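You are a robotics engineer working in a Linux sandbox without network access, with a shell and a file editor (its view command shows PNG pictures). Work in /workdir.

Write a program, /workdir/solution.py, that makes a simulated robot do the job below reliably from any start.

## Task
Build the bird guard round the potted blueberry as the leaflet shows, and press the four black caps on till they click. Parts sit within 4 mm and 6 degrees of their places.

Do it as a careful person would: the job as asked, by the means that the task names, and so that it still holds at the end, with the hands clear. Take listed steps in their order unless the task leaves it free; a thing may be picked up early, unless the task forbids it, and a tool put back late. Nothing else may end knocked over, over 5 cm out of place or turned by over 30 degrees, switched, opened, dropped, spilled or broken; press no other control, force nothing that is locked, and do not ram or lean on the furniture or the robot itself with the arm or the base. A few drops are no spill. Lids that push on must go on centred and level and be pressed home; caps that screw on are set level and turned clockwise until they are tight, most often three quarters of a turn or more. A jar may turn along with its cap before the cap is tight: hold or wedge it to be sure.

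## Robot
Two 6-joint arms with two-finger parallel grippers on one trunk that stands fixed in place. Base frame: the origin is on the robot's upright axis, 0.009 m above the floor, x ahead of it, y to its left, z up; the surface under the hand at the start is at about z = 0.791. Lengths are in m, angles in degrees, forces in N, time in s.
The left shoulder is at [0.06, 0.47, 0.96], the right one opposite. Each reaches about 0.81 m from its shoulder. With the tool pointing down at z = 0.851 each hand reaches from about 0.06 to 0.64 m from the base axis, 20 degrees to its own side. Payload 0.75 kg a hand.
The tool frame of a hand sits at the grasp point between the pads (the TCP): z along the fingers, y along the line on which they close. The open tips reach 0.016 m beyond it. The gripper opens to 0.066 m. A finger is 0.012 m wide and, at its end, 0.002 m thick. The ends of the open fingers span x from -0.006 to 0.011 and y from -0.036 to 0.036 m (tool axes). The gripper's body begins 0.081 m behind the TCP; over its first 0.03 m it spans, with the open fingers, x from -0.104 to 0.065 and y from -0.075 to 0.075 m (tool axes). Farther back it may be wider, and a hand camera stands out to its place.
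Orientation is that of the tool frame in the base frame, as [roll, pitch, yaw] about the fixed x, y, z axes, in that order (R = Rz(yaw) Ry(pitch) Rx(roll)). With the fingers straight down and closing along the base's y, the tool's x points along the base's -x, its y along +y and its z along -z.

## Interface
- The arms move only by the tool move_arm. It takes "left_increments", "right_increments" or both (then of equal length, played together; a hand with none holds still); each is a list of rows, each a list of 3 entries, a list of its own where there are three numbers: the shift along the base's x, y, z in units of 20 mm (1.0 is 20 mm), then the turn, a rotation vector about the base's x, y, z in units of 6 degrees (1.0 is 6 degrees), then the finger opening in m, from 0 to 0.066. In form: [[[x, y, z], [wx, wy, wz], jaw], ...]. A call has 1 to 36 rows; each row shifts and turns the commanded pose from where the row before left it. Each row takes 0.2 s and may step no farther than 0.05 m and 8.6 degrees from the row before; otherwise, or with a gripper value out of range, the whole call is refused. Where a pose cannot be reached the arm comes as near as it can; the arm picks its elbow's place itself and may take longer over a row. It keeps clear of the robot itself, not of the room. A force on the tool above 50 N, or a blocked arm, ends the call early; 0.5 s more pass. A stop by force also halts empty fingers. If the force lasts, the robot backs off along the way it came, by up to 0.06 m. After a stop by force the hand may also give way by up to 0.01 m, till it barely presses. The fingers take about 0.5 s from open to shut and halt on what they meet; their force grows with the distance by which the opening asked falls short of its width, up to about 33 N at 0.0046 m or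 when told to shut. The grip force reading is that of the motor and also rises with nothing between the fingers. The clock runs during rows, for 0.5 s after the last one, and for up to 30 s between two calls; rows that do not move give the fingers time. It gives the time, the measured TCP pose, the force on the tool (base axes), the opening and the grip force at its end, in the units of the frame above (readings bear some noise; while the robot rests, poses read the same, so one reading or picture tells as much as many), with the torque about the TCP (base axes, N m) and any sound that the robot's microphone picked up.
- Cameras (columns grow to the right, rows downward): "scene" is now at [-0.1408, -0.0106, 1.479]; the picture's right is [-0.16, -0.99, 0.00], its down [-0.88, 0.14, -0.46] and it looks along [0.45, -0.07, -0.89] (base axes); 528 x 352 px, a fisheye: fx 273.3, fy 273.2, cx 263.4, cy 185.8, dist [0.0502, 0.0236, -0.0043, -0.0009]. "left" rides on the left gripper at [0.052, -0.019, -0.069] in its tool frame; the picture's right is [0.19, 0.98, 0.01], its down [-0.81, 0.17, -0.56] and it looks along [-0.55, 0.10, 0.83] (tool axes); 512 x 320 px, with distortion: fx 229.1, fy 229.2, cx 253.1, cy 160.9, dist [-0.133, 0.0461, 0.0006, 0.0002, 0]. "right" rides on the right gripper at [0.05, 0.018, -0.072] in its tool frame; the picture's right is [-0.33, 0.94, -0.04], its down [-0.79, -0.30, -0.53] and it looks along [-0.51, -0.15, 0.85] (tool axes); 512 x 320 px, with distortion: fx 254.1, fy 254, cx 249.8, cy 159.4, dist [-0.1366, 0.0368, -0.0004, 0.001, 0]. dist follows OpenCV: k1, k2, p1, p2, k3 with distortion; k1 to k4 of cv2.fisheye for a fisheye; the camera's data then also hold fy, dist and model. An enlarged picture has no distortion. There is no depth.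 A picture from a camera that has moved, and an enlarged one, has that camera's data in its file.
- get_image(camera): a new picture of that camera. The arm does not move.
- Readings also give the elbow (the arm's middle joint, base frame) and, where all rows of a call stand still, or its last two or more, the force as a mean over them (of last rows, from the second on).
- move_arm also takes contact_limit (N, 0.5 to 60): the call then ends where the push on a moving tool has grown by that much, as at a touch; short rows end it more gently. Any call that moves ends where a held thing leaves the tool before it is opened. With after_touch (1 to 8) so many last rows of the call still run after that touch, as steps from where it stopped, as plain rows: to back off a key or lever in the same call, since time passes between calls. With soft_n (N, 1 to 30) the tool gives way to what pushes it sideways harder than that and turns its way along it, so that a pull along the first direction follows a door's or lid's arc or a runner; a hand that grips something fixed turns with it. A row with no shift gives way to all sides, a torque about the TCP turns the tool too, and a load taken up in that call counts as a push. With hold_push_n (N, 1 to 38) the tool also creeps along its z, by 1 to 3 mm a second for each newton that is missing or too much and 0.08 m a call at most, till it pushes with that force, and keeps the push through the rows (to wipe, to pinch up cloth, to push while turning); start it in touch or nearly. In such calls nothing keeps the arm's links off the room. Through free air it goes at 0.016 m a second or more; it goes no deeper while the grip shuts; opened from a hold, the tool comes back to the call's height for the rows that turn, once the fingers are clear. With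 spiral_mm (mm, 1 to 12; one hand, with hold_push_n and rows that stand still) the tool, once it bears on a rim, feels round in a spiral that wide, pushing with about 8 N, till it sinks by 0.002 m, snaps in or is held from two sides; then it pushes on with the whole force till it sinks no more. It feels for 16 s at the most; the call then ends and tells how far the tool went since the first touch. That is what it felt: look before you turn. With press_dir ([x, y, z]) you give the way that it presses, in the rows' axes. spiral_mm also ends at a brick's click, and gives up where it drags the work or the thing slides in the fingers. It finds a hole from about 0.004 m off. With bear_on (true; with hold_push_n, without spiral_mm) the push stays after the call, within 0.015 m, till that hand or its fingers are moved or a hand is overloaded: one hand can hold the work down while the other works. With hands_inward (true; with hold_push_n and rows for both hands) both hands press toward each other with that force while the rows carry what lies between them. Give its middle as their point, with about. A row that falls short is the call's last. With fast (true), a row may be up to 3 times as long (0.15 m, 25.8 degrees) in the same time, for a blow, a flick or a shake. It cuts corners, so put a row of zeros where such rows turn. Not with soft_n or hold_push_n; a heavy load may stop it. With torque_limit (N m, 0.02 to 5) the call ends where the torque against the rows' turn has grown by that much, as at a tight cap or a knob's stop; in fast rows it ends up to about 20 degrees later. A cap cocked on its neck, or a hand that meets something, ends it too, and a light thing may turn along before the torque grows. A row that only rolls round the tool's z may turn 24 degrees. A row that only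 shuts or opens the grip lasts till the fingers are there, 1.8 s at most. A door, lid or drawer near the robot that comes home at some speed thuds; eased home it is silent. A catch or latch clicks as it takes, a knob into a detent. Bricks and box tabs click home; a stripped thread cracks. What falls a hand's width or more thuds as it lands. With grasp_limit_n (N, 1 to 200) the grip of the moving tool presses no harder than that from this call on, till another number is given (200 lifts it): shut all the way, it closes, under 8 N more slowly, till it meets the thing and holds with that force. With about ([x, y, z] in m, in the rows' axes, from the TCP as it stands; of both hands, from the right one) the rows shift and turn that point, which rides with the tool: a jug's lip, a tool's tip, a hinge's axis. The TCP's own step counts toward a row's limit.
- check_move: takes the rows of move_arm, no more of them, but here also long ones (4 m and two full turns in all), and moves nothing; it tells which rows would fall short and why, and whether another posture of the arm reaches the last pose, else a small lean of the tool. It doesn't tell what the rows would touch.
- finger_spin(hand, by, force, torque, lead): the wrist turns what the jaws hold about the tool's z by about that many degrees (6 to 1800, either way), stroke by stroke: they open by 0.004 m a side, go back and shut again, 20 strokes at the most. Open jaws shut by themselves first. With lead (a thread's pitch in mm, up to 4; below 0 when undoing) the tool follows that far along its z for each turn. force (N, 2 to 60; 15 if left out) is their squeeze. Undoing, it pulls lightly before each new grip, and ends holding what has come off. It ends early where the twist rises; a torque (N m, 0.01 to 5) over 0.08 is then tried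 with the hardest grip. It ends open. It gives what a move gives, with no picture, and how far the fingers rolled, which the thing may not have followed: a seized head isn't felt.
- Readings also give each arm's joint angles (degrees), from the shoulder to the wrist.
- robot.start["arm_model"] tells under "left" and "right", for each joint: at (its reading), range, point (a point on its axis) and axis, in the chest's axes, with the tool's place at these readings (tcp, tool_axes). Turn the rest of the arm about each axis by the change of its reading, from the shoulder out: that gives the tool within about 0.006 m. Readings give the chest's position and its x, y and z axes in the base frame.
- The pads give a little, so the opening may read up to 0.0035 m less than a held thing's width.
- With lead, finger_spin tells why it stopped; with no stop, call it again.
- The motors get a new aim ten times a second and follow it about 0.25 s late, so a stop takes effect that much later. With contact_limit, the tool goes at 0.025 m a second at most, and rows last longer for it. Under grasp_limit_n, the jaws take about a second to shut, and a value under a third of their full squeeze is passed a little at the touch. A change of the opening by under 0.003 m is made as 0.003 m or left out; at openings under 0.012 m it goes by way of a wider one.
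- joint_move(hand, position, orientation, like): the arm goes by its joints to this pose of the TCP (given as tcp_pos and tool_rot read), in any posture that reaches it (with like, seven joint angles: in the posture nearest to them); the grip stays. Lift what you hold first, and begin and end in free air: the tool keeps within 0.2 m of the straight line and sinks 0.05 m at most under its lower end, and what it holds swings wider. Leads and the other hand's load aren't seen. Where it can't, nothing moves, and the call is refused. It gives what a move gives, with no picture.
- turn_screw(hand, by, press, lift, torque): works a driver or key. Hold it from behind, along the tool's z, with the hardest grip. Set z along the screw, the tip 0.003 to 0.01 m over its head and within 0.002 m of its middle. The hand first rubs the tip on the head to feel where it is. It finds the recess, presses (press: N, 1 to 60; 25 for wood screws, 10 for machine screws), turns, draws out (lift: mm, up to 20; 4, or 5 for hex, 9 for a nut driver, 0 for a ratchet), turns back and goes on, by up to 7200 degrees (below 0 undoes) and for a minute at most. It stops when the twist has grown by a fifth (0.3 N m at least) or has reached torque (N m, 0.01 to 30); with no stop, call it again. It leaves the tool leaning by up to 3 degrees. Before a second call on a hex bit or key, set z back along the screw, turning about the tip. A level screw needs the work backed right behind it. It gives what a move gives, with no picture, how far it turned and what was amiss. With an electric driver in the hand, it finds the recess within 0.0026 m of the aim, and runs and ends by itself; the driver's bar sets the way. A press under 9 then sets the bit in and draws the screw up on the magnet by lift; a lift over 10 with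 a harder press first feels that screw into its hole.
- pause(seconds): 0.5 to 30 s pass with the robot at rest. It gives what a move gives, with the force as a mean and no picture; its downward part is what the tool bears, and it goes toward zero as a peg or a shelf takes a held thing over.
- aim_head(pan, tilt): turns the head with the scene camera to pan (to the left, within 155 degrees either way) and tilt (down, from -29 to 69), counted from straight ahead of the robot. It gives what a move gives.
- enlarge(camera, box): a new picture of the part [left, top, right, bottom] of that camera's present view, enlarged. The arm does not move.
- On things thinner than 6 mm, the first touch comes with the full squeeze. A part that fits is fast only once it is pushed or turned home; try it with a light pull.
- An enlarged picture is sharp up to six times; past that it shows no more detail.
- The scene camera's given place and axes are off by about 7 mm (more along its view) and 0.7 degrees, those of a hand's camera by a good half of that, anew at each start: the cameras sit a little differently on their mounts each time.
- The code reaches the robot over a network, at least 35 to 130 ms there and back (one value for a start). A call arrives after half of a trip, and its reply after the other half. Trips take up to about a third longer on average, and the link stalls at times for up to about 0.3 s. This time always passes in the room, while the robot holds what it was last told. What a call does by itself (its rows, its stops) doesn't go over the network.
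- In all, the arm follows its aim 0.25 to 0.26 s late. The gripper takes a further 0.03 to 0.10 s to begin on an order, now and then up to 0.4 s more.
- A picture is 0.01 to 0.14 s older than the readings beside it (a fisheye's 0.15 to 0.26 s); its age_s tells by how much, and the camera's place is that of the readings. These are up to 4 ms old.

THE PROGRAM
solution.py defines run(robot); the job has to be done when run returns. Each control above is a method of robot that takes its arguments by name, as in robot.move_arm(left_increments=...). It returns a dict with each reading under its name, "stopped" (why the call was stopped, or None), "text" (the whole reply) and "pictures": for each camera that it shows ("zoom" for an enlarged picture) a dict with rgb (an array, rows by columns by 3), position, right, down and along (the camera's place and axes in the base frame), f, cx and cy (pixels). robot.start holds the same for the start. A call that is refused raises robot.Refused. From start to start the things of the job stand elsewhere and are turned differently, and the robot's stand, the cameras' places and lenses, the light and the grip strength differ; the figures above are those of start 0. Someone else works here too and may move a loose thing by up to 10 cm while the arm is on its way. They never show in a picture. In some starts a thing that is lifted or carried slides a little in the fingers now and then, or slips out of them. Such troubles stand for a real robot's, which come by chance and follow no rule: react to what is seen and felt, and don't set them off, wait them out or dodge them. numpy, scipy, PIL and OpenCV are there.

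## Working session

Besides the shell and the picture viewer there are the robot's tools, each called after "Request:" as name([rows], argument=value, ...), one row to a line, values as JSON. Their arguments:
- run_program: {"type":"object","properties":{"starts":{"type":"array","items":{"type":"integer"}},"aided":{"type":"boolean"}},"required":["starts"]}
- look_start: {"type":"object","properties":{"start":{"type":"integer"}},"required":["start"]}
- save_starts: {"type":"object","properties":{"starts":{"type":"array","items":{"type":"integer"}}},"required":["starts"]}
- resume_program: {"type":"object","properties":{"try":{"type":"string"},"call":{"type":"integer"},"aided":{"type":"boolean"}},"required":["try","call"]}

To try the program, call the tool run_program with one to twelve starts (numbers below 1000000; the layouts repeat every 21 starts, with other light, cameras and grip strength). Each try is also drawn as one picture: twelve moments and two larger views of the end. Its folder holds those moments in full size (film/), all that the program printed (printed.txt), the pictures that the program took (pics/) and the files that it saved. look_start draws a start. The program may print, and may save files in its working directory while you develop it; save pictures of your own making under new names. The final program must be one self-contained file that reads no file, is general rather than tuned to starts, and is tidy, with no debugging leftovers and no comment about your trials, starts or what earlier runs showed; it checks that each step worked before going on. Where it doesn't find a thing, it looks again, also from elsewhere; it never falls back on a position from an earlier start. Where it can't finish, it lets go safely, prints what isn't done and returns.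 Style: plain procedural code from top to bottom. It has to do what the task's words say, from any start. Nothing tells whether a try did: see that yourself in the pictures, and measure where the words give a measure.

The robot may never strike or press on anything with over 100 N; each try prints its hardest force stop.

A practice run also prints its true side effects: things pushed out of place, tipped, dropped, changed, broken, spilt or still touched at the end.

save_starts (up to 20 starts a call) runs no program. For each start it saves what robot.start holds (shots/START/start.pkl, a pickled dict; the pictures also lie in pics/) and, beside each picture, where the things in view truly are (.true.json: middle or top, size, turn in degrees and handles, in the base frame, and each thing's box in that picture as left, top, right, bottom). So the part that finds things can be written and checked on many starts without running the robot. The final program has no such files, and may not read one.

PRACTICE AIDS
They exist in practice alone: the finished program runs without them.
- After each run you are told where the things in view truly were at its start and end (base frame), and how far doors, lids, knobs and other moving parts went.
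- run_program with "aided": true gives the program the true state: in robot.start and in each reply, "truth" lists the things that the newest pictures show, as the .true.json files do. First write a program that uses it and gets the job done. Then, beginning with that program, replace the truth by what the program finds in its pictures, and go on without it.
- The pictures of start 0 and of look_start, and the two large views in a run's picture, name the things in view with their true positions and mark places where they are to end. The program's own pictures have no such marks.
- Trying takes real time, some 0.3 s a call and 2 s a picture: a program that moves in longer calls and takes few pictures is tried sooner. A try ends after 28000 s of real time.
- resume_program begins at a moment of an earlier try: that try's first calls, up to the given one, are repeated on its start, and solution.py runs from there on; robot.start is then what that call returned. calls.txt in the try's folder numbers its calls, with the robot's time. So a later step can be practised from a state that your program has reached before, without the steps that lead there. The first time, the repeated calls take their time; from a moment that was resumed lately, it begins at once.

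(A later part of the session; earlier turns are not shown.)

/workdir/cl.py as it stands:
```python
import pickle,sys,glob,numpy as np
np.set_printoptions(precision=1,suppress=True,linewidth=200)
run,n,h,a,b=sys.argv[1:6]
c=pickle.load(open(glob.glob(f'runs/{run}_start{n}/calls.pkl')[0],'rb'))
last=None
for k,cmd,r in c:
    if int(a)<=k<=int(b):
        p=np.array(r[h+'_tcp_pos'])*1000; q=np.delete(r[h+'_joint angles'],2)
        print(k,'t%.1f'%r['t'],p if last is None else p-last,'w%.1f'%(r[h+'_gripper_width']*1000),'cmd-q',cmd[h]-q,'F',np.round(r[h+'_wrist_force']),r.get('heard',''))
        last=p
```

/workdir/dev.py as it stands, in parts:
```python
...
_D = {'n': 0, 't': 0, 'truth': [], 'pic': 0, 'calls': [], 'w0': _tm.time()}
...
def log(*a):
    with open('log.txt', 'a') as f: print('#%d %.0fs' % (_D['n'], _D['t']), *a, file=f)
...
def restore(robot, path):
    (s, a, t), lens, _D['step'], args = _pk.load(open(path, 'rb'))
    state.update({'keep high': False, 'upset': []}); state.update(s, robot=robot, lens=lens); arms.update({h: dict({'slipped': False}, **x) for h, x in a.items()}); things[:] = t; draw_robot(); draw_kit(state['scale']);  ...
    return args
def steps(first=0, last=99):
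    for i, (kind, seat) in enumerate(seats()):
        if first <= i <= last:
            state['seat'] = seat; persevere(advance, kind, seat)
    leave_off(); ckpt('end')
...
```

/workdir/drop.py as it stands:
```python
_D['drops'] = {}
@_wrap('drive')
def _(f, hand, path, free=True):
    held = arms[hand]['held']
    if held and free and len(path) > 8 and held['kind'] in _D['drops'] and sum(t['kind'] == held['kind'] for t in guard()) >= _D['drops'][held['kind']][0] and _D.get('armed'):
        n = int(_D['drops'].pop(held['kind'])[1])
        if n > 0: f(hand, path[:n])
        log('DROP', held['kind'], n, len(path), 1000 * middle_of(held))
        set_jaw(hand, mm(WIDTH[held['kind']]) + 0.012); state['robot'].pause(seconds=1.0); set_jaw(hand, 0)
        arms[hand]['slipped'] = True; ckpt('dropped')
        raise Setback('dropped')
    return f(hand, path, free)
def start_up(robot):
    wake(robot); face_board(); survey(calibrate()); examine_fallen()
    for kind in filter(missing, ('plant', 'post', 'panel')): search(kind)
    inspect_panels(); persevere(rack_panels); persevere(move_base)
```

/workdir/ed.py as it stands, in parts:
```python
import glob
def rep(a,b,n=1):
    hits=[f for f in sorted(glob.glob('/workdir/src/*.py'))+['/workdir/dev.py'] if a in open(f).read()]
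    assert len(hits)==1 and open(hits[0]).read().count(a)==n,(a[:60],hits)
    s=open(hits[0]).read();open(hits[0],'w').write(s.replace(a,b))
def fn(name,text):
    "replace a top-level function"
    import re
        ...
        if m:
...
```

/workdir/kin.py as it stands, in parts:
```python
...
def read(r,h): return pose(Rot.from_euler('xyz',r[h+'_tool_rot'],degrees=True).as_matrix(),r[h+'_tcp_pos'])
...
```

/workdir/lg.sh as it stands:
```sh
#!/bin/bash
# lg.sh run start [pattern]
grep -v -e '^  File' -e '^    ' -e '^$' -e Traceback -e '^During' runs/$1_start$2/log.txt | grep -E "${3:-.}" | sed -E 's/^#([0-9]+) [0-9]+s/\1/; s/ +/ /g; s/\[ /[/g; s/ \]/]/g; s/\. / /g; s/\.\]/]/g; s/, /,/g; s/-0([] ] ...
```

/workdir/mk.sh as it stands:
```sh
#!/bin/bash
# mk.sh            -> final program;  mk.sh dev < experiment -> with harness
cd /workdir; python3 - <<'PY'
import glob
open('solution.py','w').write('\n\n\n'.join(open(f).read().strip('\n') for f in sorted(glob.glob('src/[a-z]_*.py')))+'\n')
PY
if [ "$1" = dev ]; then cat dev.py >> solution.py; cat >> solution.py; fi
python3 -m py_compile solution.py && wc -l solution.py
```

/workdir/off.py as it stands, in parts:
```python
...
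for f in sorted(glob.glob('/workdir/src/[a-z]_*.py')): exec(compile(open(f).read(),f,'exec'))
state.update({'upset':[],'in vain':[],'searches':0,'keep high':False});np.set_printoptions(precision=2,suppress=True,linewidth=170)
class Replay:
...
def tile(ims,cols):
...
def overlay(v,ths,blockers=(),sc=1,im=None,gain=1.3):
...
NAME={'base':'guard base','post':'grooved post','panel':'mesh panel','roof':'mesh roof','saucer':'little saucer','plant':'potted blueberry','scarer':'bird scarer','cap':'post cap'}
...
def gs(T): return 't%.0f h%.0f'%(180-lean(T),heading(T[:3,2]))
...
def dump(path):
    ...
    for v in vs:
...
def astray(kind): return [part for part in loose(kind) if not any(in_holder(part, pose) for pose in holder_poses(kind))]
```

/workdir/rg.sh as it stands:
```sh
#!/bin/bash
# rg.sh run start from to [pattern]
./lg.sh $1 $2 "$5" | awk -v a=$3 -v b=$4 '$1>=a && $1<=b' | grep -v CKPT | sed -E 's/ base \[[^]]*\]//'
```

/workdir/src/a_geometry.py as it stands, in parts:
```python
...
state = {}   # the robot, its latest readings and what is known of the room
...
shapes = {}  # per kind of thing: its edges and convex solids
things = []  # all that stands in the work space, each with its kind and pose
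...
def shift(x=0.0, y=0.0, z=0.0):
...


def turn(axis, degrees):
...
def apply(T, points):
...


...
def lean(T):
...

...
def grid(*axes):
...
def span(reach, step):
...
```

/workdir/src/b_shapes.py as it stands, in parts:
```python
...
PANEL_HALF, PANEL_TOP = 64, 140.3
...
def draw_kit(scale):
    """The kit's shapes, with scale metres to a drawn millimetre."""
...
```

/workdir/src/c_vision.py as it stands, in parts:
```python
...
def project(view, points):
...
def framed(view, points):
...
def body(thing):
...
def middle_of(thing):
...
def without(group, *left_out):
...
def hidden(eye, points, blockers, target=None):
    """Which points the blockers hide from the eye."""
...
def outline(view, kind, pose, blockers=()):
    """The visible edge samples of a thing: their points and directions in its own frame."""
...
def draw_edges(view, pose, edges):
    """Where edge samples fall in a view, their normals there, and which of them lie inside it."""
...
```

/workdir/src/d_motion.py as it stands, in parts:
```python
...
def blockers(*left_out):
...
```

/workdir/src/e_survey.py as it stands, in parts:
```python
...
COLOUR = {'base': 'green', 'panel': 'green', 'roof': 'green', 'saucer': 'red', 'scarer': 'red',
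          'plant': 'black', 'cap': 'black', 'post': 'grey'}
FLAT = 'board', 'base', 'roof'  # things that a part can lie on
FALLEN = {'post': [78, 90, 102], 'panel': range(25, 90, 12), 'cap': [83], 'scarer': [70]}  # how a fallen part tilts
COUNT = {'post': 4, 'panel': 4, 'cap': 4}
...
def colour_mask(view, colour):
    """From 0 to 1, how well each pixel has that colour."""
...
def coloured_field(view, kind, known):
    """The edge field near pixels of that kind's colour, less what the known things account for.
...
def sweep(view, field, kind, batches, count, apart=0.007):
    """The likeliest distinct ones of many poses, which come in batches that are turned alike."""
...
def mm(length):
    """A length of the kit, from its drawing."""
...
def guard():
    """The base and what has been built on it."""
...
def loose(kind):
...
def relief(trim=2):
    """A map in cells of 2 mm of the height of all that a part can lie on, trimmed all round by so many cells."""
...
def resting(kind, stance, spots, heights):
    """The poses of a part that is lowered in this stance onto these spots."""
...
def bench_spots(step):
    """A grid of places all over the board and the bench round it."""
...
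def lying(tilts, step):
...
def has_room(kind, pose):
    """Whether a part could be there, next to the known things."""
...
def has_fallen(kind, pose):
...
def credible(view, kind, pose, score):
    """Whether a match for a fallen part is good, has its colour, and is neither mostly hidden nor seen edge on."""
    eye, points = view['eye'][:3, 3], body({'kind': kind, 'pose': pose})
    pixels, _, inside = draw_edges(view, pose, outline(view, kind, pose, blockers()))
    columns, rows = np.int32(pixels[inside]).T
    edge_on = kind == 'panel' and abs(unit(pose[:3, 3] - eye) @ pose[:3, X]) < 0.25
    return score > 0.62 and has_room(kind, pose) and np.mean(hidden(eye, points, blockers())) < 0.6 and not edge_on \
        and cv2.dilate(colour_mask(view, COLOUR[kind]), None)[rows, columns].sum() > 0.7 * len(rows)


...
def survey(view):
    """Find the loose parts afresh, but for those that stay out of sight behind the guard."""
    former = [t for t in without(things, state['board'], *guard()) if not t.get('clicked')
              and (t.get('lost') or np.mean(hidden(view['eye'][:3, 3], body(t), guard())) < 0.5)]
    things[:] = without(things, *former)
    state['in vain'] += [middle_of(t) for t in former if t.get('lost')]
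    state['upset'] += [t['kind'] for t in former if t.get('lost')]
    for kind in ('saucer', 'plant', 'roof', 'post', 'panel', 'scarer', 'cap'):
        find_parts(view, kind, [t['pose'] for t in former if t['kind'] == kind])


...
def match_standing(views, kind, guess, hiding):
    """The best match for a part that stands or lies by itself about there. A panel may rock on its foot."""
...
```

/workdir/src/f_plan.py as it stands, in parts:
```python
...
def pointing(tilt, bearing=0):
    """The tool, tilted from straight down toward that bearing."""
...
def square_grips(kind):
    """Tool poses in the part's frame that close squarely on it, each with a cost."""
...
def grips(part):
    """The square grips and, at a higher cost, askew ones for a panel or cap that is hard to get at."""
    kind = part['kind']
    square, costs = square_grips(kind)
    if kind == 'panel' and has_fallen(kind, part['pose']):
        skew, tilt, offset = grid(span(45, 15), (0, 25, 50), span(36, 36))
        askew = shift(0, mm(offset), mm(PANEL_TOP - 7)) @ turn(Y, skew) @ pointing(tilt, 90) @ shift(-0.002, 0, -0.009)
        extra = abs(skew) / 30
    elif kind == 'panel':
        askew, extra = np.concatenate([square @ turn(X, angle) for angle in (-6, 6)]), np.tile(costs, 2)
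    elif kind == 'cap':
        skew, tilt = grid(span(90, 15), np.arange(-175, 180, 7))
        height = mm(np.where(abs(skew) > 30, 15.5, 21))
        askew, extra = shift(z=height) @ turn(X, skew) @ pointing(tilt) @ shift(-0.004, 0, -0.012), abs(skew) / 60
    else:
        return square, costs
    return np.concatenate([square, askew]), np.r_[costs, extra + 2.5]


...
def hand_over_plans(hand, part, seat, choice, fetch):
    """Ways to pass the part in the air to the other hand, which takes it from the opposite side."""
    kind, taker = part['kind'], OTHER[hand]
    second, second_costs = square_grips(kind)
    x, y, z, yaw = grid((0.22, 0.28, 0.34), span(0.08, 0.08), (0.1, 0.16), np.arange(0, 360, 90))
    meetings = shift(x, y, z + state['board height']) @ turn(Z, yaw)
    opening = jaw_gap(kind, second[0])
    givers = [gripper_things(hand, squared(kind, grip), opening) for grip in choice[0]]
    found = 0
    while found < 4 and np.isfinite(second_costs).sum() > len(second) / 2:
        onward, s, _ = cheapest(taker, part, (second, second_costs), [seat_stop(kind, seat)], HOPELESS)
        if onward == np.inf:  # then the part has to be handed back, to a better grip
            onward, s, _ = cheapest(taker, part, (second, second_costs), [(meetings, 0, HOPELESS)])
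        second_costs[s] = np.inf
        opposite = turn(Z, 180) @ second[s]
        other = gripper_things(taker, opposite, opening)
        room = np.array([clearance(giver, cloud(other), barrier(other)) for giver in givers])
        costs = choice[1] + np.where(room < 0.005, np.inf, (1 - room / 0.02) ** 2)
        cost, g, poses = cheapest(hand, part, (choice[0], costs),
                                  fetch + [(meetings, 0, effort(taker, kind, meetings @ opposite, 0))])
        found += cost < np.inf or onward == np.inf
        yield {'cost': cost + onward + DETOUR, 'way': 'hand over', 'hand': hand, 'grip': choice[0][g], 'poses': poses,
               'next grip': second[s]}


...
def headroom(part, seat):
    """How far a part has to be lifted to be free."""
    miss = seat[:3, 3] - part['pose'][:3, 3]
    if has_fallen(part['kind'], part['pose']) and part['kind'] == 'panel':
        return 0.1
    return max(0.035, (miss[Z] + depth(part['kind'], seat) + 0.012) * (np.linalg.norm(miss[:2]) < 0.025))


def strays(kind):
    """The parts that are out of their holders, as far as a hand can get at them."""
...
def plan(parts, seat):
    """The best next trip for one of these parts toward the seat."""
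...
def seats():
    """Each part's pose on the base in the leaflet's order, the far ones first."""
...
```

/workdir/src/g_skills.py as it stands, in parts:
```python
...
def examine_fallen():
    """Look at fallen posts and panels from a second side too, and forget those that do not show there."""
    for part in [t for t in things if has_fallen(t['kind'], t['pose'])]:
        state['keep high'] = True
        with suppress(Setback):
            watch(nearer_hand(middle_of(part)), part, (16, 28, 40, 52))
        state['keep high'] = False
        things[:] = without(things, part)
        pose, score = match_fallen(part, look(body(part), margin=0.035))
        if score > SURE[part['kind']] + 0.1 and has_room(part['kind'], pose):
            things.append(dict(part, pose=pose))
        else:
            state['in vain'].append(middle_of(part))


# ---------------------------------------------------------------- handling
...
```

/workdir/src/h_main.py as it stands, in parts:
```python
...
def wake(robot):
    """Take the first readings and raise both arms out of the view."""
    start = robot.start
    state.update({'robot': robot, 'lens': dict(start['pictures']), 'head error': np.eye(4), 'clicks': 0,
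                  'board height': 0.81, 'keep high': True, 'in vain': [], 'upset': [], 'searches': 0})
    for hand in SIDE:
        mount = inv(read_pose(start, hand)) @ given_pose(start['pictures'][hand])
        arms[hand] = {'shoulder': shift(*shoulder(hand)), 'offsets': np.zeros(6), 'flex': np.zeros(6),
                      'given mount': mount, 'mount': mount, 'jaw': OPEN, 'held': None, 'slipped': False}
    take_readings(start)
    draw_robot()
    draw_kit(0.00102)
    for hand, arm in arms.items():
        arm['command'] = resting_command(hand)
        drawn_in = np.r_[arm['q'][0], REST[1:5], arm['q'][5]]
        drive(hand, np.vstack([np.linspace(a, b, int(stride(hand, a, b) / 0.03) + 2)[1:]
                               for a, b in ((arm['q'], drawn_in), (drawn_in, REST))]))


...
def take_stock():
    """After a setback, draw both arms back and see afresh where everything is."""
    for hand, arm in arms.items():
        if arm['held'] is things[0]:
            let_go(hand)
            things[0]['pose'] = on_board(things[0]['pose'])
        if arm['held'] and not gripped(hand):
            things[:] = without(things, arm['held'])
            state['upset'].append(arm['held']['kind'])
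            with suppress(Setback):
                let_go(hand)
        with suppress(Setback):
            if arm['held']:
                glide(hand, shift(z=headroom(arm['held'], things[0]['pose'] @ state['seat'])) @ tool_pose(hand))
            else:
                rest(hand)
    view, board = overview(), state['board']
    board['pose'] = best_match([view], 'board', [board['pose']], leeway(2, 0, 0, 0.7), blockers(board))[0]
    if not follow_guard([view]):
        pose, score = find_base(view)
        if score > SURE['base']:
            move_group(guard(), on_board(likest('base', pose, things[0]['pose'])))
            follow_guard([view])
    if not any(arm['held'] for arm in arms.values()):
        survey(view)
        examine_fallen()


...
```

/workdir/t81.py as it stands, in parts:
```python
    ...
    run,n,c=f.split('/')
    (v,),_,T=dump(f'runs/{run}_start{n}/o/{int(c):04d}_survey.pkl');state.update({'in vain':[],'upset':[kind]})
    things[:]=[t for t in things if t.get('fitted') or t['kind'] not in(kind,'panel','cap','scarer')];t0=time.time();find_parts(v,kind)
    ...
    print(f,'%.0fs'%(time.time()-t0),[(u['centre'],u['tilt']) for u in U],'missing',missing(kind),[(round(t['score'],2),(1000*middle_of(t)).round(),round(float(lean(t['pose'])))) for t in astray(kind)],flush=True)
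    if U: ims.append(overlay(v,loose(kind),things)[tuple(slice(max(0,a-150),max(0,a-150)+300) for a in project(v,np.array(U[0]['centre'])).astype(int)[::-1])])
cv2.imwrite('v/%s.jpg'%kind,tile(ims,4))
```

```bash
cd /workdir && for s in 122 123 126 127; do echo == $s; ./lg.sh 031 $s "DROP|fallen" | cut -c1-120 | head -6; done; for s in 120 124 125; do echo == $s; ./lg.sh 031 $s "DROP|fallen|SETB" | cut -c1-120 | head -12; done; python3 - <<'EOF'
exec(open('off.py').read())
ims=[]
for s in (122,123,126,127):
    f=sorted(glob.glob(f'runs/031_start{s}/o/*survey.pkl'))[-2];(v,),_,T=dump(f)
    U=[u for u in T if u['name']==NAME['post'] and u['tilt']>8][:1];print(f,U[0]['centre'],U[0]['tilt'])
    ims.append(overlay(v,loose('post'),things)[tuple(slice(max(0,a-180),max(0,a-180)+360) for a in project(v,np.array(U[0]['centre'])).astype(int)[::-1])])
cv2.imwrite('v/a.jpg',tile(ims,4))
EOF
```

```text
== 122
163 DROP post 1 41 [482.8 237.3 953.1]
355 fallen post sl 0.35 [-8.2 5.2 6.4 -3.2 -1.4 -4.8] err [-68.5 43.3 29.9] lean 81.0/98
== 123
198 DROP post 2 30 [478.4 226 969.6]
214 fallen post sl 0.81 [5.8 2.7 -6.7 -1.4 -0.8 -0.3] err [6.8 -2.9 -3.4] lean 90.3/90
224 fallen post sl 0.81 [1.3 0.8 -2.4 -1.3 -0.6 -0.1] err [6.5 -2.9 -3.2] lean 90.2/90
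234 fallen post sl 0.49 [6.5 2 -2.8 3.3 2.3 -1.5] err [28.8 -10.3 10.7] lean 119.5/90
244 fallen post sl 0.76 [-156.1 6 0.5 19.8 1.9 173.2] err [5.3 -3.5 -1.4] lean 90.7/90
254 fallen post sl 0.75 [-155.5 6.3 -0.1 19.6 1.9 173.2] err [5.7 -3.4 -1.8] lean 90.7/90
== 126
194 DROP post 3 30 [447.3 295 963]
== 127
128 DROP post 1 21 [485.6 326.5 947.4]
144 fallen post sl 0.74 [7.5 -0.4 -7.4 3.5 -1.4 4.1] err [1.8 2.9 -0.7] lean 101.9/102
226 fallen post sl 0.78 [1.8 -1.9 -2.5 1 0.3 0.7] err [0.6 0.9 0] lean 101.4/102
236 fallen post sl 0.78 [4.9 -0.1 -5.5 2.8 0.3 2.3] err [0.6 1 0.3] lean 101.5/102
246 fallen post sl 0.78 [-12.4 -11 13.7 -0.4 -1.3 0.4] err [0.5 0.8 0.1] lean 101.4/102
256 fallen post sl 0.78 [-8.9 -17.6 10.5 1.1 -3.9 3.2] err [1.3 1.2 -0.5] lean 101.5/102
== 120
81 DROP post 3 29 [310.1 210.7 961.1]
84 SETBACK the left arm was stopped (stopped in row 1 (left hand): the held thing left the tool; the commanded pose is n
359 DROP panel 1 21 [480.3 113.6 913.1]
362 SETBACK dropped ['advance','carry_on','seat_part','travel']
== 124
121 DROP post 3 25 [487.1 339.1 996.4]
124 SETBACK dropped ['advance','carry_on','hand_over','travel']
137 fallen post sl 0.43 [-20.6 -11.5 21.5 0.2 2.5 0.7] err [97.9 46.6 -88.1] lean 86.8/0
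220 fallen post sl 0.45 [8.1 1.8 -13 0 -4.2 1.7] err [97.6 46.2 -111.1] lean 106.4/0
227 SETBACK no hand can take the post to its place ['advance','carry_on','plan']
237 fallen post sl 0.44 [-36 -18.6 17.7 3.5 -6.4 -0.4] err [104.6 49.2 -74.2] lean 93.5/0
247 fallen post sl 0.46 [6.2 4 -3.5 -0.6 -1.2 -0.8] err [96.2 44.8 -88.8] lean 90.0/0
319 DROP panel 2 28 [521.3 204.7 941.1]
322 SETBACK dropped ['advance','carry_on','hand_over','travel']
== 125
137 DROP post 1 21 [468.7 157.7 936.5]
140 SETBACK dropped ['advance','carry_on','hand_over','travel']
375 DROP panel 3 39 [588.7 20.8 949.3]
378 SETBACK dropped ['advance','carry_on','hand_over','travel']
388 fallen panel s 0.87 [1 0.4 -0.9 0.3 -0.1 0.4] err [7.3 -0.5 0.3] lean 73.3/107
391 fallen panel sl 0.86 [1 0 -0.9 0 0 0] err [8.2 -0.4 -0.6] lean 73.3/107
396 SETBACK the left arm was stopped (stopped in row 3 (left hand): the held thing left the tool; the commanded pose is 
406 fallen panel s 0.83 [-0.1 -0.9 0 -0.3 -0.1 -0.6] err [6.9 -0.1 0.2] lean 84.2/96
406 SETBACK no hand can take the panel to its place ['advance','carry_on','plan']
413 fallen panel s 0.83 [0 -0.1 -0.2 -0.1 0.1 0] err [6.8 -0.1 0.2] lean 84.2/96
413 SETBACK no hand can take the panel to its place ['advance','carry_on','plan']
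420 fallen panel s 0.82 [0 -0.1 -0.2 -0.1 0.2 0] err [6.9 -0.1 0.2] lean 84.2/96
runs/031_start122/o/0362_survey.pkl [0.487, 0.131, 0.843] 98
runs/031_start123/o/0271_survey.pkl [0.602, 0.267, 0.817] 90
runs/031_start126/o/0475_survey.pkl [0.476, 0.204, 0.825] 98
runs/031_start127/o/0263_survey.pkl [0.506, 0.434, 0.825] 102
```

View /workdir/v/a.jpg

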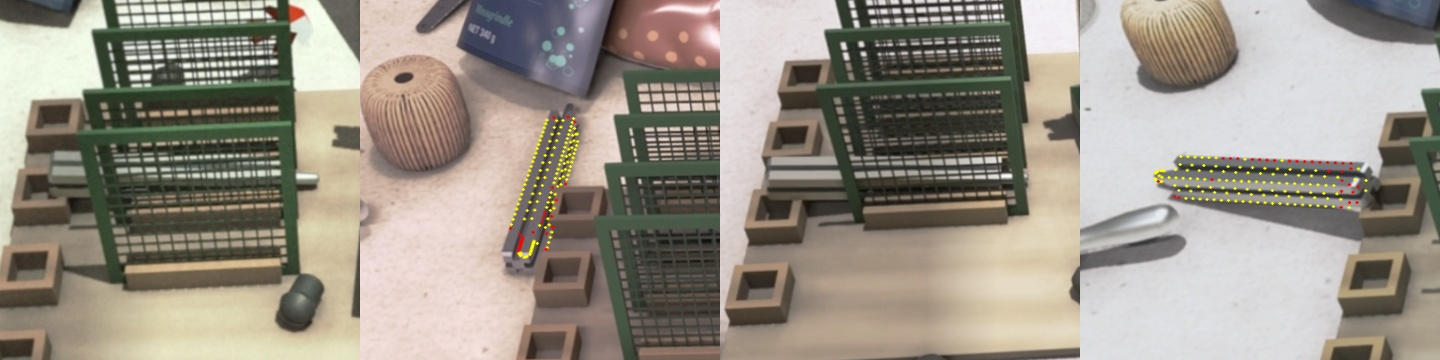

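```bash
cd /workdir && ./rg.sh 031 125 388 397 | cut -c1-170; python3 cl.py 031 125 left 392 398 | cut -c1-200; ./rg.sh 031 124 215 260 | grep -v "match\|seat" | cut -c1-150;  python3 - <<'EOF'
import cv2
a=cv2.imread('runs/031_start125/o/0391_fallen.jpg');b=cv2.imread('runs/031_start124/o/0220_fallen.jpg')
exec(open('off.py').read())
cv2.imwrite('v/a.jpg',tile([a,b],1))
EOF
```

```text
388 fallen panel s 0.87 [1 0.4 -0.9 0.3 -0.1 0.4] err [7.3 -0.5 0.3] lean 73.3/107
388 plan left hand over 10.6 grip [-5.2 -41.5 138] t63 [[25,50,70,72,35,-131],[37,24,81,65,78,-48]]
391 fallen panel sl 0.86 [1 0 -0.9 0 0 0] err [8.2 -0.4 -0.6] lean 73.3/107
391 match panel sl 0.86 [1 0 -0.9 0 0 0] err [8.2 -0.4 -0.6] lean 73.3/107
395 took left panel True width 15.6 22.1 [-1.8 0.5 -1.2 0.4 1 -0.4]
396 !! stopped in row 3 (left hand): the held thing left the tool; the commanded pose is now the measured one []
396 SETBACK the left arm was stopped (stopped in row 3 (left hand): the held thing left the tool; the commanded pose is now the measured one) ['advanc
392 t685.2 [575.5  99.1 856.4] w27.9 cmd-q [-0.1 -0.5 -0.9  0.2  0.2  0.3] F [-10.   6.   4.] 
393 t686.6 [ 14.3 -10.5 -23.2] w27.9 cmd-q [ 0.1 -0.6 -0.8  0.  -0.1  0.4] F [-12.   7.   4.] 
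394 t687.4 [ 0.8 -0.9 -0.5] w27.9 cmd-q [ 0.1 -0.7 -0.5  0.2 -0.1  0.1] F [-12.   7.   4.] 
395 t688.5 [ 1.1 -0.6  1.8] w15.6 cmd-q [ 0.1 -0.6 -0.4  0.4  0.   0.8] F [-10.   8.   6.] 
396 t689.7 [ 0.8 -2.2 14.2] w0.0 cmd-q [  0.1 -10.7  -3.1 -13.5   5.1  17. ] F [-8.  4.  3.] 
397 t691.2 [-0.5  0.4 -0.6] w27.9 cmd-q [ 0.  -0.1 -0.   0.   0.   0.1] F [ 2. -1. -1.] 
398 t693.0 [-15.6  13.7  45.3] w27.9 cmd-q [ 0.  -1.9  0.7  0.3  0.2 -0.2] F [14. -7. -6.] 
217 survey sa92 pl78 ro71 po86 pa87 pa80 pa79 pa75 sc82 ca91 ca75 ca68
220 fallen post sl 0.45 [8.1 1.8 -13 0 -4.2 1.7] err [97.6 46.2 -111.1] lean 106.4/0
227 search left post [(array([516.3,302.5,861.2]),np.float64(0.7288578465473221))]
227 SETBACK no hand can take the post to its place ['advance','carry_on','plan']
234 survey sa91 pl78 ro70 po85 pa87 pa80 pa79 pa76 sc82 ca92 ca84 ca78
237 fallen post sl 0.44 [-36 -18.6 17.7 3.5 -6.4 -0.4] err [104.6 49.2 -74.2] lean 93.5/0
244 survey sa91 pl77 ro70 po81 pa87 pa80 pa78 pa76 sc82 ca91 ca85 ca67
247 fallen post sl 0.46 [6.2 4 -3.5 -0.6 -1.2 -0.8] err [96.2 44.8 -88.8] lean 90.0/0
255 search left post [(array([486 ,339.3,939.3]),np.float64(0.7879691228391897))]
```

View /workdir/v/a.jpg

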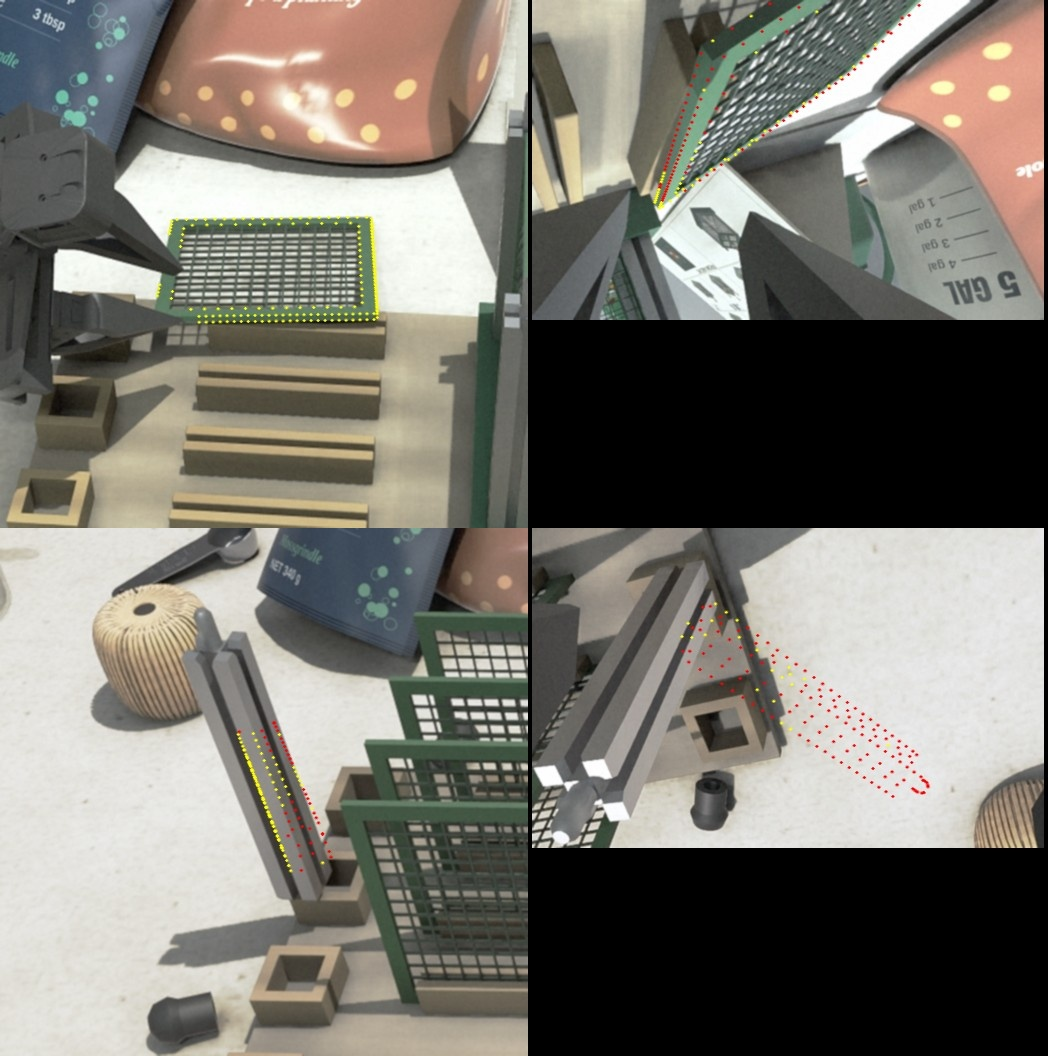

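```bash
cd /workdir && cat > e.py <<'EOF'
from ed import *
rep("state['upset'] += [t['kind'] for t in former if t.get('lost')]","state['upset'] |= {t['kind'] for t in former if t.get('lost')}")
rep("'in vain': [], 'upset': [], 'searches'","'in vain': [], 'upset': set(), 'searches'")
rep("state['upset'].append(arm['held']['kind'])","state['upset'].add(arm['held']['kind'])")
rep("""            state['in vain'].append(middle_of(part))
""","""            state['in vain'].append(middle_of(part))
            state['upset'].discard(part['kind'])
""")
rep("draw_kit(state['scale']); _D['n']","draw_kit(state['scale']); state['upset'] = set(state['upset']); _D['n']")
rep('''askew ones for a panel or cap that is hard to get at."""
    kind = part['kind']
    square, costs = square_grips(kind)
    if kind == 'panel' and has_fallen(kind, part['pose']):''','''askew ones for a part that is hard to get at."""
    kind, fallen = part['kind'], has_fallen(part['kind'], part['pose'])
    square, costs = square_grips(kind)
    if kind == 'post' and fallen:
        tilt, height, back = grid(np.arange(45, 150, 15), (15, 35, 60, 85), (0.002, 0.008))
        askew, extra = shift(z=mm(height)) @ pointing(tilt) @ shift(z=-back), 100 * back - height / 50
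    elif kind == 'panel' and fallen:''')
rep("""    x, y, z, yaw = grid((0.22, 0.28, 0.34), span(0.08, 0.08), (0.1, 0.16), np.arange(0, 360, 90))
    meetings = shift(x, y, z + state['board height']) @ turn(Z, yaw)
""","""    pitches = (0, 25, 50) if kind == 'post' and has_fallen(kind, part['pose']) else [0]
    x, y, z, yaw, pitch = grid((0.22, 0.28, 0.34), span(0.08, 0.08), (0.1, 0.16), np.arange(0, 360, 90), pitches)
    meetings = shift(x, y, z + state['board height']) @ turn(Z, yaw) @ turn(Y, pitch)
""")
rep("""    if has_fallen(part['kind'], part['pose']) and part['kind'] == 'panel':
        return 0.1
""","""    if has_fallen(part['kind'], part['pose']):
        return max(0.035, state['board height'] + mm(PANEL_TOP + 15) - middle_of(part)[Z])
""")
rep("np.mean(hidden(eye, points, blockers())) < 0.6 and not edge_on","np.mean(hidden(eye, points, blockers())) < 0.85 and not edge_on")
EOF
python3 e.py; sed -i "s/'upset':\[\]/'upset':set()/" off.py; sed -i "s/'upset':\[kind\]/'upset':{kind}/" t81.py
cat >> t81.py <<'EOF'
EOF
python3 - <<'EOF'
s=open('t81.py').read()
s=s.replace("    if U: ims","""    if astray(kind) and os.environ.get('PLAN'):
        t0=time.time();seat=[s for k,s in seats() if k==kind][sum(t['kind']==kind for t in guard())]
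        try: r=plan(astray(kind),things[0]['pose']@seat);print('   ',r['hand'],r['way'],'%.1f'%r['cost'],r['grip'][:3,3]*1000,gs(r['grip']),[gs(p@r['grip']) for p in r['poses']],lean(r['poses'][-1]),'%.0fs'%(time.time()-t0),flush=True)
        except Setback as e: print('   ',e,len(strays(kind)))
        pickle.dump((state,arms,things),open('/tmp/w%s.pkl'%n,'wb'))
    if U: ims""")
open('t81.py','w').write(s)
EOF
export PLAN=1; (python3 t81.py post 031/122/362 031/123/211 > o1.txt 2>&1 &  python3 t81.py post 031/126/475 031/127/263 028/109/318 > o2.txt 2>&1; wait); cat o1.txt o2.txt | sed 's/array//g; s/np.float64//g'
```

```text
031/122/362 65s [([0.487, 0.131, 0.843], 98)] missing 1 []
031/123/211 75s [([0.602, 0.267, 0.817], 90)] missing 0 [((0.81), ([603., 262., 819.]), 91)]
    no hand can take the post to its place 0
031/126/475 75s [([0.476, 0.204, 0.825], 98)] missing 1 []
031/127/263 67s [([0.506, 0.434, 0.825], 102)] missing 0 [((0.89), ([506., 436., 826.]), 102)]
    left hand over 3.4 [-1.93  0.   62.47] t105 h0 ['t4 h26', 't80 h-90'] 25.000000000000004 1s
028/109/318 26s [([0.557, 0.42, 0.832], 103)] missing 0 [((0.88), ([558., 424., 831.]), 103)]
    left seat 2.1 [-8.    0.   85.95] t90 h0 ['t14 h-94', 't90 h9'] 0.0 0s
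```

```bash
cd /workdir && python3 - <<'EOF'
from ed import *
rep("(15, 35, 60, 85), (0.002, 0.008))","(15, 35, 60, 85, 110, 140), (0.002, 0.008))")
rep("100 * back - height / 50","100 * back + abs(height - 75) / 50 - 2")
EOF
cat > t85.py <<'EOF'
exec(open('off.py').read())
for f in sys.argv[1:]:
    run,n,c=f.split('/')
    (v,),_,T=dump(glob.glob(f'runs/{run}_start{n}/o/{int(c):04d}_s*.pkl')[0]);state['in vain']=[]
    camera_pose=lambda c:v['eye']
    things[:]=without(things,*astray('post'));U=[u for u in T if u['name']==NAME['post'] and u['tilt']>8][0];print(U['centre'])
    field=coloured_field(v,'post',without(things,state['board']))
    spots=bench_spots(0.004).reshape(-1,3);spots=spots[framed(v,spots)]
    def col(v,kind,p):
        px,_,i=draw_edges(v,p,outline(v,kind,p,blockers()))
        return round(float(cv2.remap(cv2.dilate(colour_mask(v,COLOUR[kind]),None),np.float32(px[i])[None],None,1).mean()),2) if i.any() else 0
    for tilt in (90,96,102):
        G=sweep(v,field,'post',(resting('post',s,spots,relief()) for s in lying([tilt],4)),14,.05)
        for i,g in enumerate(G):
            if np.linalg.norm(apply(g,shapes['post']['middle'])-U['centre'])<.06:
                p,s=match_standing([v],'post',g,blockers())
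                print(tilt,i,(1000*apply(g,shapes['post']['middle'])).round(),has_room('post',g),'%.2f'%s,(1000*apply(p,shapes['post']['middle'])).round(),'%.0f'%lean(p),has_room('post',p),col(v,'post',p),'%.2f'%np.mean(hidden(v['eye'][:3,3],body({'kind':'post','pose':p}),blockers())),flush=True)
EOF
(python3 t85.py 031/122/362 > o1.txt 2>&1 &  python3 t85.py 031/126/475 > o2.txt 2>&1; wait); cat o1.txt o2.txt
```

```text
[0.487, 0.131, 0.843]
90 8 [487. 152. 854.] True 0.34 [487. 152. 853.] 90 True 0.51 0.68
90 13 [517. 130. 833.] True 0.23 [516. 131. 832.] 90 True 0.4 0.76
96 8 [489. 124. 844.] True 0.67 [487. 126. 844.] 97 True 0.64 0.77
96 10 [480. 140. 855.] True 0.41 [478. 142. 855.] 95 True 0.43 0.72
96 12 [487.  88. 861.] True 0.34 [487.  90. 860.] 96 True 0.26 0.67
102 5 [493. 132. 847.] True 0.12 [493. 133. 848.] 102 True 0.47 0.81
102 9 [489. 124. 847.] True 0.62 [486. 126. 846.] 102 True 0.64 0.76
102 11 [479.  88. 868.] True 0.27 [479.  88. 867.] 102 True 0.22 0.67
[0.476, 0.204, 0.825]
90 0 [501. 213. 815.] True 0.70 [500. 213. 815.] 90 True 0.71 0.72
90 1 [470. 195. 836.] True 0.64 [468. 199. 834.] 94 True 0.33 0.45
90 2 [468. 227. 836.] True 0.34 [469. 226. 838.] 90 True 0.32 0.53
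90 12 [484. 168. 836.] True 0.19 [483. 167. 836.] 90 True 0.27 0.61
96 0 [485. 212. 822.] True 0.71 [484. 211. 822.] 96 True 0.43 0.74
96 2 [476. 227. 829.] True 0.55 [476. 228. 830.] 97 True 0.39 0.54
96 4 [476. 163. 840.] True 0.35 [475. 164. 840.] 95 True 0.35 0.69
102 1 [482. 200. 829.] True 0.59 [478. 199. 828.] 101 True 0.45 0.58
102 3 [473. 203. 830.] True 0.76 [474. 203. 829.] 102 True 0.6 0.64
102 8 [472. 163. 844.] True 0.39 [472. 164. 844.] 102 True 0.39 0.58
102 9 [462. 194. 850.] True 0.39 [461. 198. 850.] 102 True 0.4 0.53
```

```bash
cd /workdir && python3 - <<'EOF'
from ed import *
rep("return score > 0.62 and has_room","return score > 0.6 and has_room")
rep("[rows, columns].sum() > 0.7 * len(rows)","[rows, columns].sum() > 0.52 * len(rows)")
rep("'post': [78, 90, 102], 'panel': range(25, 90, 12), 'cap': [83], 'scarer': [70]}  # how a fallen part tilts","'post': range(78, 103, 6), 'panel': range(25, 90, 12), 'cap': [83], 'scarer': [70]}  # tilts in degrees")
EOF
cat > rs.sh <<'EOF'
#!/bin/bash
# rs.sh RUN START CALL LAST : resume after a drop
cat drop.py - <<PY | ./mk.sh dev
def experiment(robot):
    restore(robot, '/workdir/runs/$1_start$2/ck/$3.pkl'); _D['patience'] = 4
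    take_stock(); steps(len(guard()) + 1, $4); log('END', len(guard()))
PY
EOF
chmod +x rs.sh; grep -H "CKPT dropped" runs/031_*/log.txt | cut -c1-60; ./rs.sh 031 126 197 5
```

```text
runs/031_start120/log.txt:#362 600s CKPT dropped wall 929 cp
runs/031_start121/log.txt:#96 197s CKPT dropped wall 222 cpu
runs/031_start122/log.txt:#166 293s CKPT dropped wall 371 cp
runs/031_start123/log.txt:#201 313s CKPT dropped wall 425 cp
runs/031_start124/log.txt:#124 241s CKPT dropped wall 268 cp
runs/031_start124/log.txt:#322 623s CKPT dropped wall 1179 c
runs/031_start125/log.txt:#140 235s CKPT dropped wall 284 cp
runs/031_start125/log.txt:#378 630s CKPT dropped wall 1009 c
runs/031_start126/log.txt:#197 314s CKPT dropped wall 424 cp
runs/031_start127/log.txt:#131 241s CKPT dropped wall 285 cp
2443 solution.py
```

Request:
resume_program(try="031_start126", call=197, aided=true)

```text
start 126: the program ran to its end; ended at 880 s after 188 calls; force stops 0; side effects: guard cap on the floor; guard post is still touched; picture: runs/032_start126/film.png
truly, at the start (base frame, m): grooved post middle [0.589, 0.303, 0.899], turned 94.0 degrees; mesh panel middle [0.605, 0.186, 0.874], turned -86.0 degrees; grooved post middle [0.519, 0.298, 0.899], turned 94.0 degrees; mesh panel middle [0.556, 0.183, 0.874], turned -86.0 degrees; grooved post middle [0.448, 0.293, 0.899], turned 94.0 degrees; mesh panel middle [0.507, 0.179, 0.874], turned -86.0 degrees; grooved post middle [0.377, 0.287, 0.899], turned 94.0 degrees; mesh panel middle [0.439, 0.162, 0.874], turned -73.0 degrees; little saucer middle [0.41, -0.162, 0.812], turned -86.0 degrees; potted blueberry middle [0.416, -0.27, 0.879], turned -86.0 degrees; mesh roof middle [0.568, -0.26, 0.82],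 turned -86.0 degrees; bird scarer middle [0.578, -0.136, 0.84], turned -86.0 degrees; post cap middle [0.392, 0.055, 0.815], turned -99.0 degrees; post cap middle [0.33, 0.321, 0.803], turned -54.0 degrees; post cap middle [0.401, 0.377, 0.803], turned -105.0 degrees; post cap middle [0.316, 0.161, 0.803], turned -122.0 degrees
truly, at the end (base frame, m): grooved post middle [0.493, 0.05, 0.905], turned 119.0 degrees; mesh panel middle [0.513, 0.183, 0.874], turned -76.0 degrees; grooved post middle [0.438, -0.142, 0.905], turned 29.0 degrees; mesh panel middle [0.465, 0.17, 0.874], turned -76.0 degrees; grooved post middle [0.329, -0.12, 1.052], turned 58.0 degrees; mesh panel middle [0.419, 0.158, 0.874], turned -76.0 degrees; grooved post middle [0.562, -0.074, 0.905], turned -61.0 degrees; mesh panel middle [0.39, 0.094, 0.874], turned -76.0 degrees; little saucer middle [0.387, -0.191, 0.812], turned -76.0 degrees; potted blueberry middle [0.412, -0.296, 0.879], turned -76.0 degrees; mesh roof middle [0.56, -0.26, 0.82], turned -76.0 degrees; bird scarer middle [0.548, -0.136, 0.84], turned -76.0 degrees; post cap middle [0.341, 0.032, 0.816], turned 50.0 degrees; post cap middle [0.33, 0.321, 0.803], turned -54.0 degrees; post cap middle [0.401, 0.377, 0.803], turned -105.0 degrees; guard base middle [0.466, -0.046, 0.82], turned -61.0 degrees
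Setback: the post is not seen where it should be.
Setback: the left hand missed the post.
Setback: the post is not seen where it should be.
Setback: the right arm cannot go straight there.
FAILED RuntimeError('too many')
```

```bash
cd /workdir && ./rg.sh 032 126 197 400 | cut -c1-165 | grep -v "to seat" | head -60
```

```text
206 survey sa93 pl85 ro71 po82 po63 pa85 pa84 pa97 pa84 sc78 ca90 ca90 ca80 ca75
209 fallen post sl 0.50 [-31.7 -8.5 35.6 14.4 0.2 12.2] err [-15 -4.3 19.5] lean 88.6/98
209 plan left seat 0.7 grip [0 0 156.6] t55 [[32,9,117,-80,29,101],[51,49,47,30,34,-37]]
212 match post sl 0.61 [0.1 0 -0.1 -0.1 0 0] err [1.5 -0.6 0.2] lean 0.0/0
215 took left post True width 21.6 29.0 [-0.2 -0.1 0 -0.1 -0.2 0.1]
218 match post sl 0.80 [0.1 0.1 2 0.1 0.4 0.1] err [1.9 0.4 1.2] lean 0.7/0
218 plan left seat 0.5 grip [-1.3 0.2 154.6] t56 [[51,49,49,31,33,-39]]
224 match post slr 0.69 [0 0.5 -3.1 -0.1 -0.2 0.1] 
235 match post slr 0.71 [0.2 0.7 -0.5 0.3 0.2 -0.1] 
242 match post slr 0.68 [0.1 0 0.3 0 -0.1 0.1] 
250 survey sc78 sa93 pl85 ro72 pa85 pa84 pa97 pa84 ca90 ca90 ca81 ca75
258 search right post []
260 search left post []
261 search right post []
262 search left post [(array([509.9,189.5,829.8]),np.float64(0.6842527146772905))]
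262 plan left seat 4.0 grip [-8.2 0 160.4] t65 [[13,31,102,52,44,76],[71,47,56,-65,84,102]]
265 fallen post sl 0.53 [-54.4 192.8 -22.8 -1.2 38.6 175.1] err [7.3 -3 22.7] lean 77.2/98
265 match post sl 0.53 [-54.4 192.8 -22.8 123.9 48 119.7] err [7.3 -3 22.7] lean 77.2/98
265 took left post False width 40.7 0.0 
265 plan left hand over 4.3 grip [-1.7 0 34.4] t120 [[11,30,105,59,50,-111],[54,32,84,92,33,-106]]
268 fallen post sl 0.34 [5.9 16.1 -12.9 3.4 -2.5 4.3] err [22.3 13.4 5.1] lean 80.1/98
268 match post sl 0.34 [0 0 0 0 0 0] err [10.3 -3 22.7] lean 77.2/98
268 SETBACK the post is not seen where it should be ['advance','carry_on','take','match']
276 survey sc78 sa93 pl85 ro72 pa84 pa84 pa91 pa97 ca90 ca90 ca82 ca75
282 survey sc78 sa93 pl85 ro72 pa84 pa84 pa97 pa84 ca90 ca90 ca82 ca75
290 search right post []
292 search left post []
293 search right post []
294 search left post [(array([504.2,205 ,825.1]),np.float64(0.8555410416399847))]
294 plan left seat 2.3 grip [-7.4 0 161.8] t55 [[12,31,95,39,53,83],[69,46,53,-55,84,95]]
297 fallen post sl 0.62 [-31.8 193 34.9 12.3 -11 178.1] err [7.3 6.3 22.4] lean 93.7/98
297 match post sl 0.62 [-31.8 193 34.9 12.3 -11 178.1] err [7.3 6.3 22.4] lean 93.7/98
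297 took left post False width 40.7 0.2 
297 plan left hand over 3.4 grip [-1.4 0 34] t135 [[9,30,100,51,58,-106],[53,35,89,122,45,-135]]
300 fallen post sl 0.49 [14.7 -0.4 -13.7 3.5 -8.3 2.6] err [27.5 6.8 4.1] lean 96.5/98
300 match post sl 0.49 [14.7 -0.4 -13.7 3.5 -8.3 2.6] err [27.5 6.8 4.1] lean 96.5/98
300 took left post False width 40.7 0.1 
300 plan left hand over 4.6 grip [-5.7 0 55] t135 [[13,30,101,53,46,-109],[54,35,86,120,42,-131]]
303 fallen post sl 0.54 [-1.1 16.8 -0.5 -0.5 -1.2 -0.4] err [25.9 23.4 4.7] lean 95.9/98
303 match post sl 0.54 [-1.1 16.8 -0.5 -0.5 -1.2 -0.4] err [25.9 23.4 4.7] lean 95.9/98
303 took left post False width 40.7 0.0 
303 plan left hand over 3.8 grip [-1.4 0 59.2] t135 [[12,30,103,55,45,-114],[55,36,84,120,41,-131]]
306 fallen post sl 0.55 [-3.3 23.9 1.6 -0.9 2.8 0.4] err [22.8 47.3 7.3] lean 95.3/98
306 match post sl 0.55 [-3.3 23.9 1.6 -0.9 2.8 0.4] err [22.8 47.3 7.3] lean 95.3/98
306 took left post False width 40.7 0.0 
306 plan left hand over 3.9 grip [-1.7 0 14.2] t120 [[8,26,102,31,49,-96],[53,31,89,97,35,-113]]
309 fallen post sl 0.47 [4.2 -34.5 -1.1 1.1 -1 -0.9] err [25.8 12.9 4.5] lean 96.3/98
309 match post sl 0.47 [4.2 -34.5 -1.1 1.1 -1 -0.9] err [25.8 12.9 4.5] lean 96.3/98
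309 took left post False width 40.7 0.1 
309 plan left hand over 4.1 grip [-5.7 0 55] t135 [[12,30,101,52,47,-109],[54,35,86,120,42,-131]]
312 fallen post sl 0.60 [-2.8 23.2 1.9 1.3 2.2 1] err [24.2 36.5 3.8] lean 97.9/98
312 match post sl 0.60 [-2.8 23.2 1.9 1.3 2.2 1] err [24.2 36.5 3.8] lean 97.9/98
312 took left post False width 40.7 0.0 
312 plan left hand over 4.2 grip [-1.7 0 14.2] t120 [[10,26,100,27,50,-91],[53,31,89,97,35,-113]]
315 fallen post sl 0.53 [2.4 -22.3 -2.9 0.4 0.9 0.1] err [26.6 14.3 0.1] lean 98.4/98
315 match post sl 0.53 [2.4 -22.3 -2.9 0.4 0.9 0.1] err [26.6 14.3 0.1] lean 98.4/98
315 took left post False width 40.7 0.1 
315 plan left hand over 4.4 grip [-5.7 0 55] t135 [[13,31,99,48,49,-103],[54,35,86,120,42,-131]]
318 fallen post sl 0.60 [0.2 -0.7 -0.9 0.1 -0.5 0] err [26.9 13.6 -0.9] lean 98.4/98
318 match post sl 0.60 [0.2 -0.7 -0.9 0.1 -0.5 0] err [26.9 13.6 -0.9] lean 98.4/98
```

```bash
cd /workdir && ./rg.sh 032 126 318 400 | cut -c1-150 | grep -v "to seat\|fallen" | head -40; python3 - <<'EOF'
exec(open('off.py').read())
cv2.imwrite('v/a.jpg',cv2.resize(tile([cv2.imread('runs/032_start126/o/%04d_fallen.jpg'%c) for c in (209,265,297,318)],2),None,fx=.75,fy=.75,interpolation=cv2.INTER_AREA))
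EOF
```

```text
318 match post sl 0.60 [0.2 -0.7 -0.9 0.1 -0.5 0] err [26.9 13.6 -0.9] lean 98.4/98
328 !! None ['heard: thud,thud']
328 SETBACK the left hand missed the post ['advance','carry_on','take']
336 survey sc78 sa91 pl84 ro69 po63 pa74 pa77 pa63 pa76 ca91 ca90 ca81
339 plan left hand over 3.3 grip [-1.9 0 34.8] t105 [[28,19,112,14,38,-49],[46,22,107,114,49,-133]]
342 match post sl 0.64 [2 -4.1 -0.3 -0.5 0 -0.4] err [1 -2 1.1] lean 89.5/90
350 took left post True width 16.6 29.2 [-6 10.5 0.7 -1.3 -1.5 0.9]
353 match post sl 0.48 [15.2 -4.4 -20.1 -19.2 -11.2 1] err [4.7 1.9 -1.5] lean 71.8/68
353 plan left hand over 1.8 grip [-15.5 -1.8 32.1] t84 [[53,27,83,64,36,-79]]
358 match post slr 0.28 [0 0 0 0 0 0] err [9 3.1 1.9] lean 28.0/28
358 SETBACK the post is not seen where it should be ['advance','carry_on','hand_over','take','match']
366 plan left hand over 2.2 grip [15.5 1.8 32.1] t84 [[83,50,58,-87,81,109]]
371 match post slr 0.46 [-31.1 1.7 2.3 1.1 46.9 -1.6] err [36.9 4.6 -28] lean 47.8/4
371 SETBACK the right arm cannot go straight there ['advance','carry_on','hand_over','take','glide','straight']
379 plan left hand over 2.3 grip [-11.3 -2.8 32.2] t131 [[53,32,91,117,41,-129]]
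385 match post slr 0.38 [0 0 0 0 0 0] err [8.5 -33.4 -29.3] lean 50.1/5
385 SETBACK the post is not seen where it should be ['advance','carry_on','hand_over','take','match']
```

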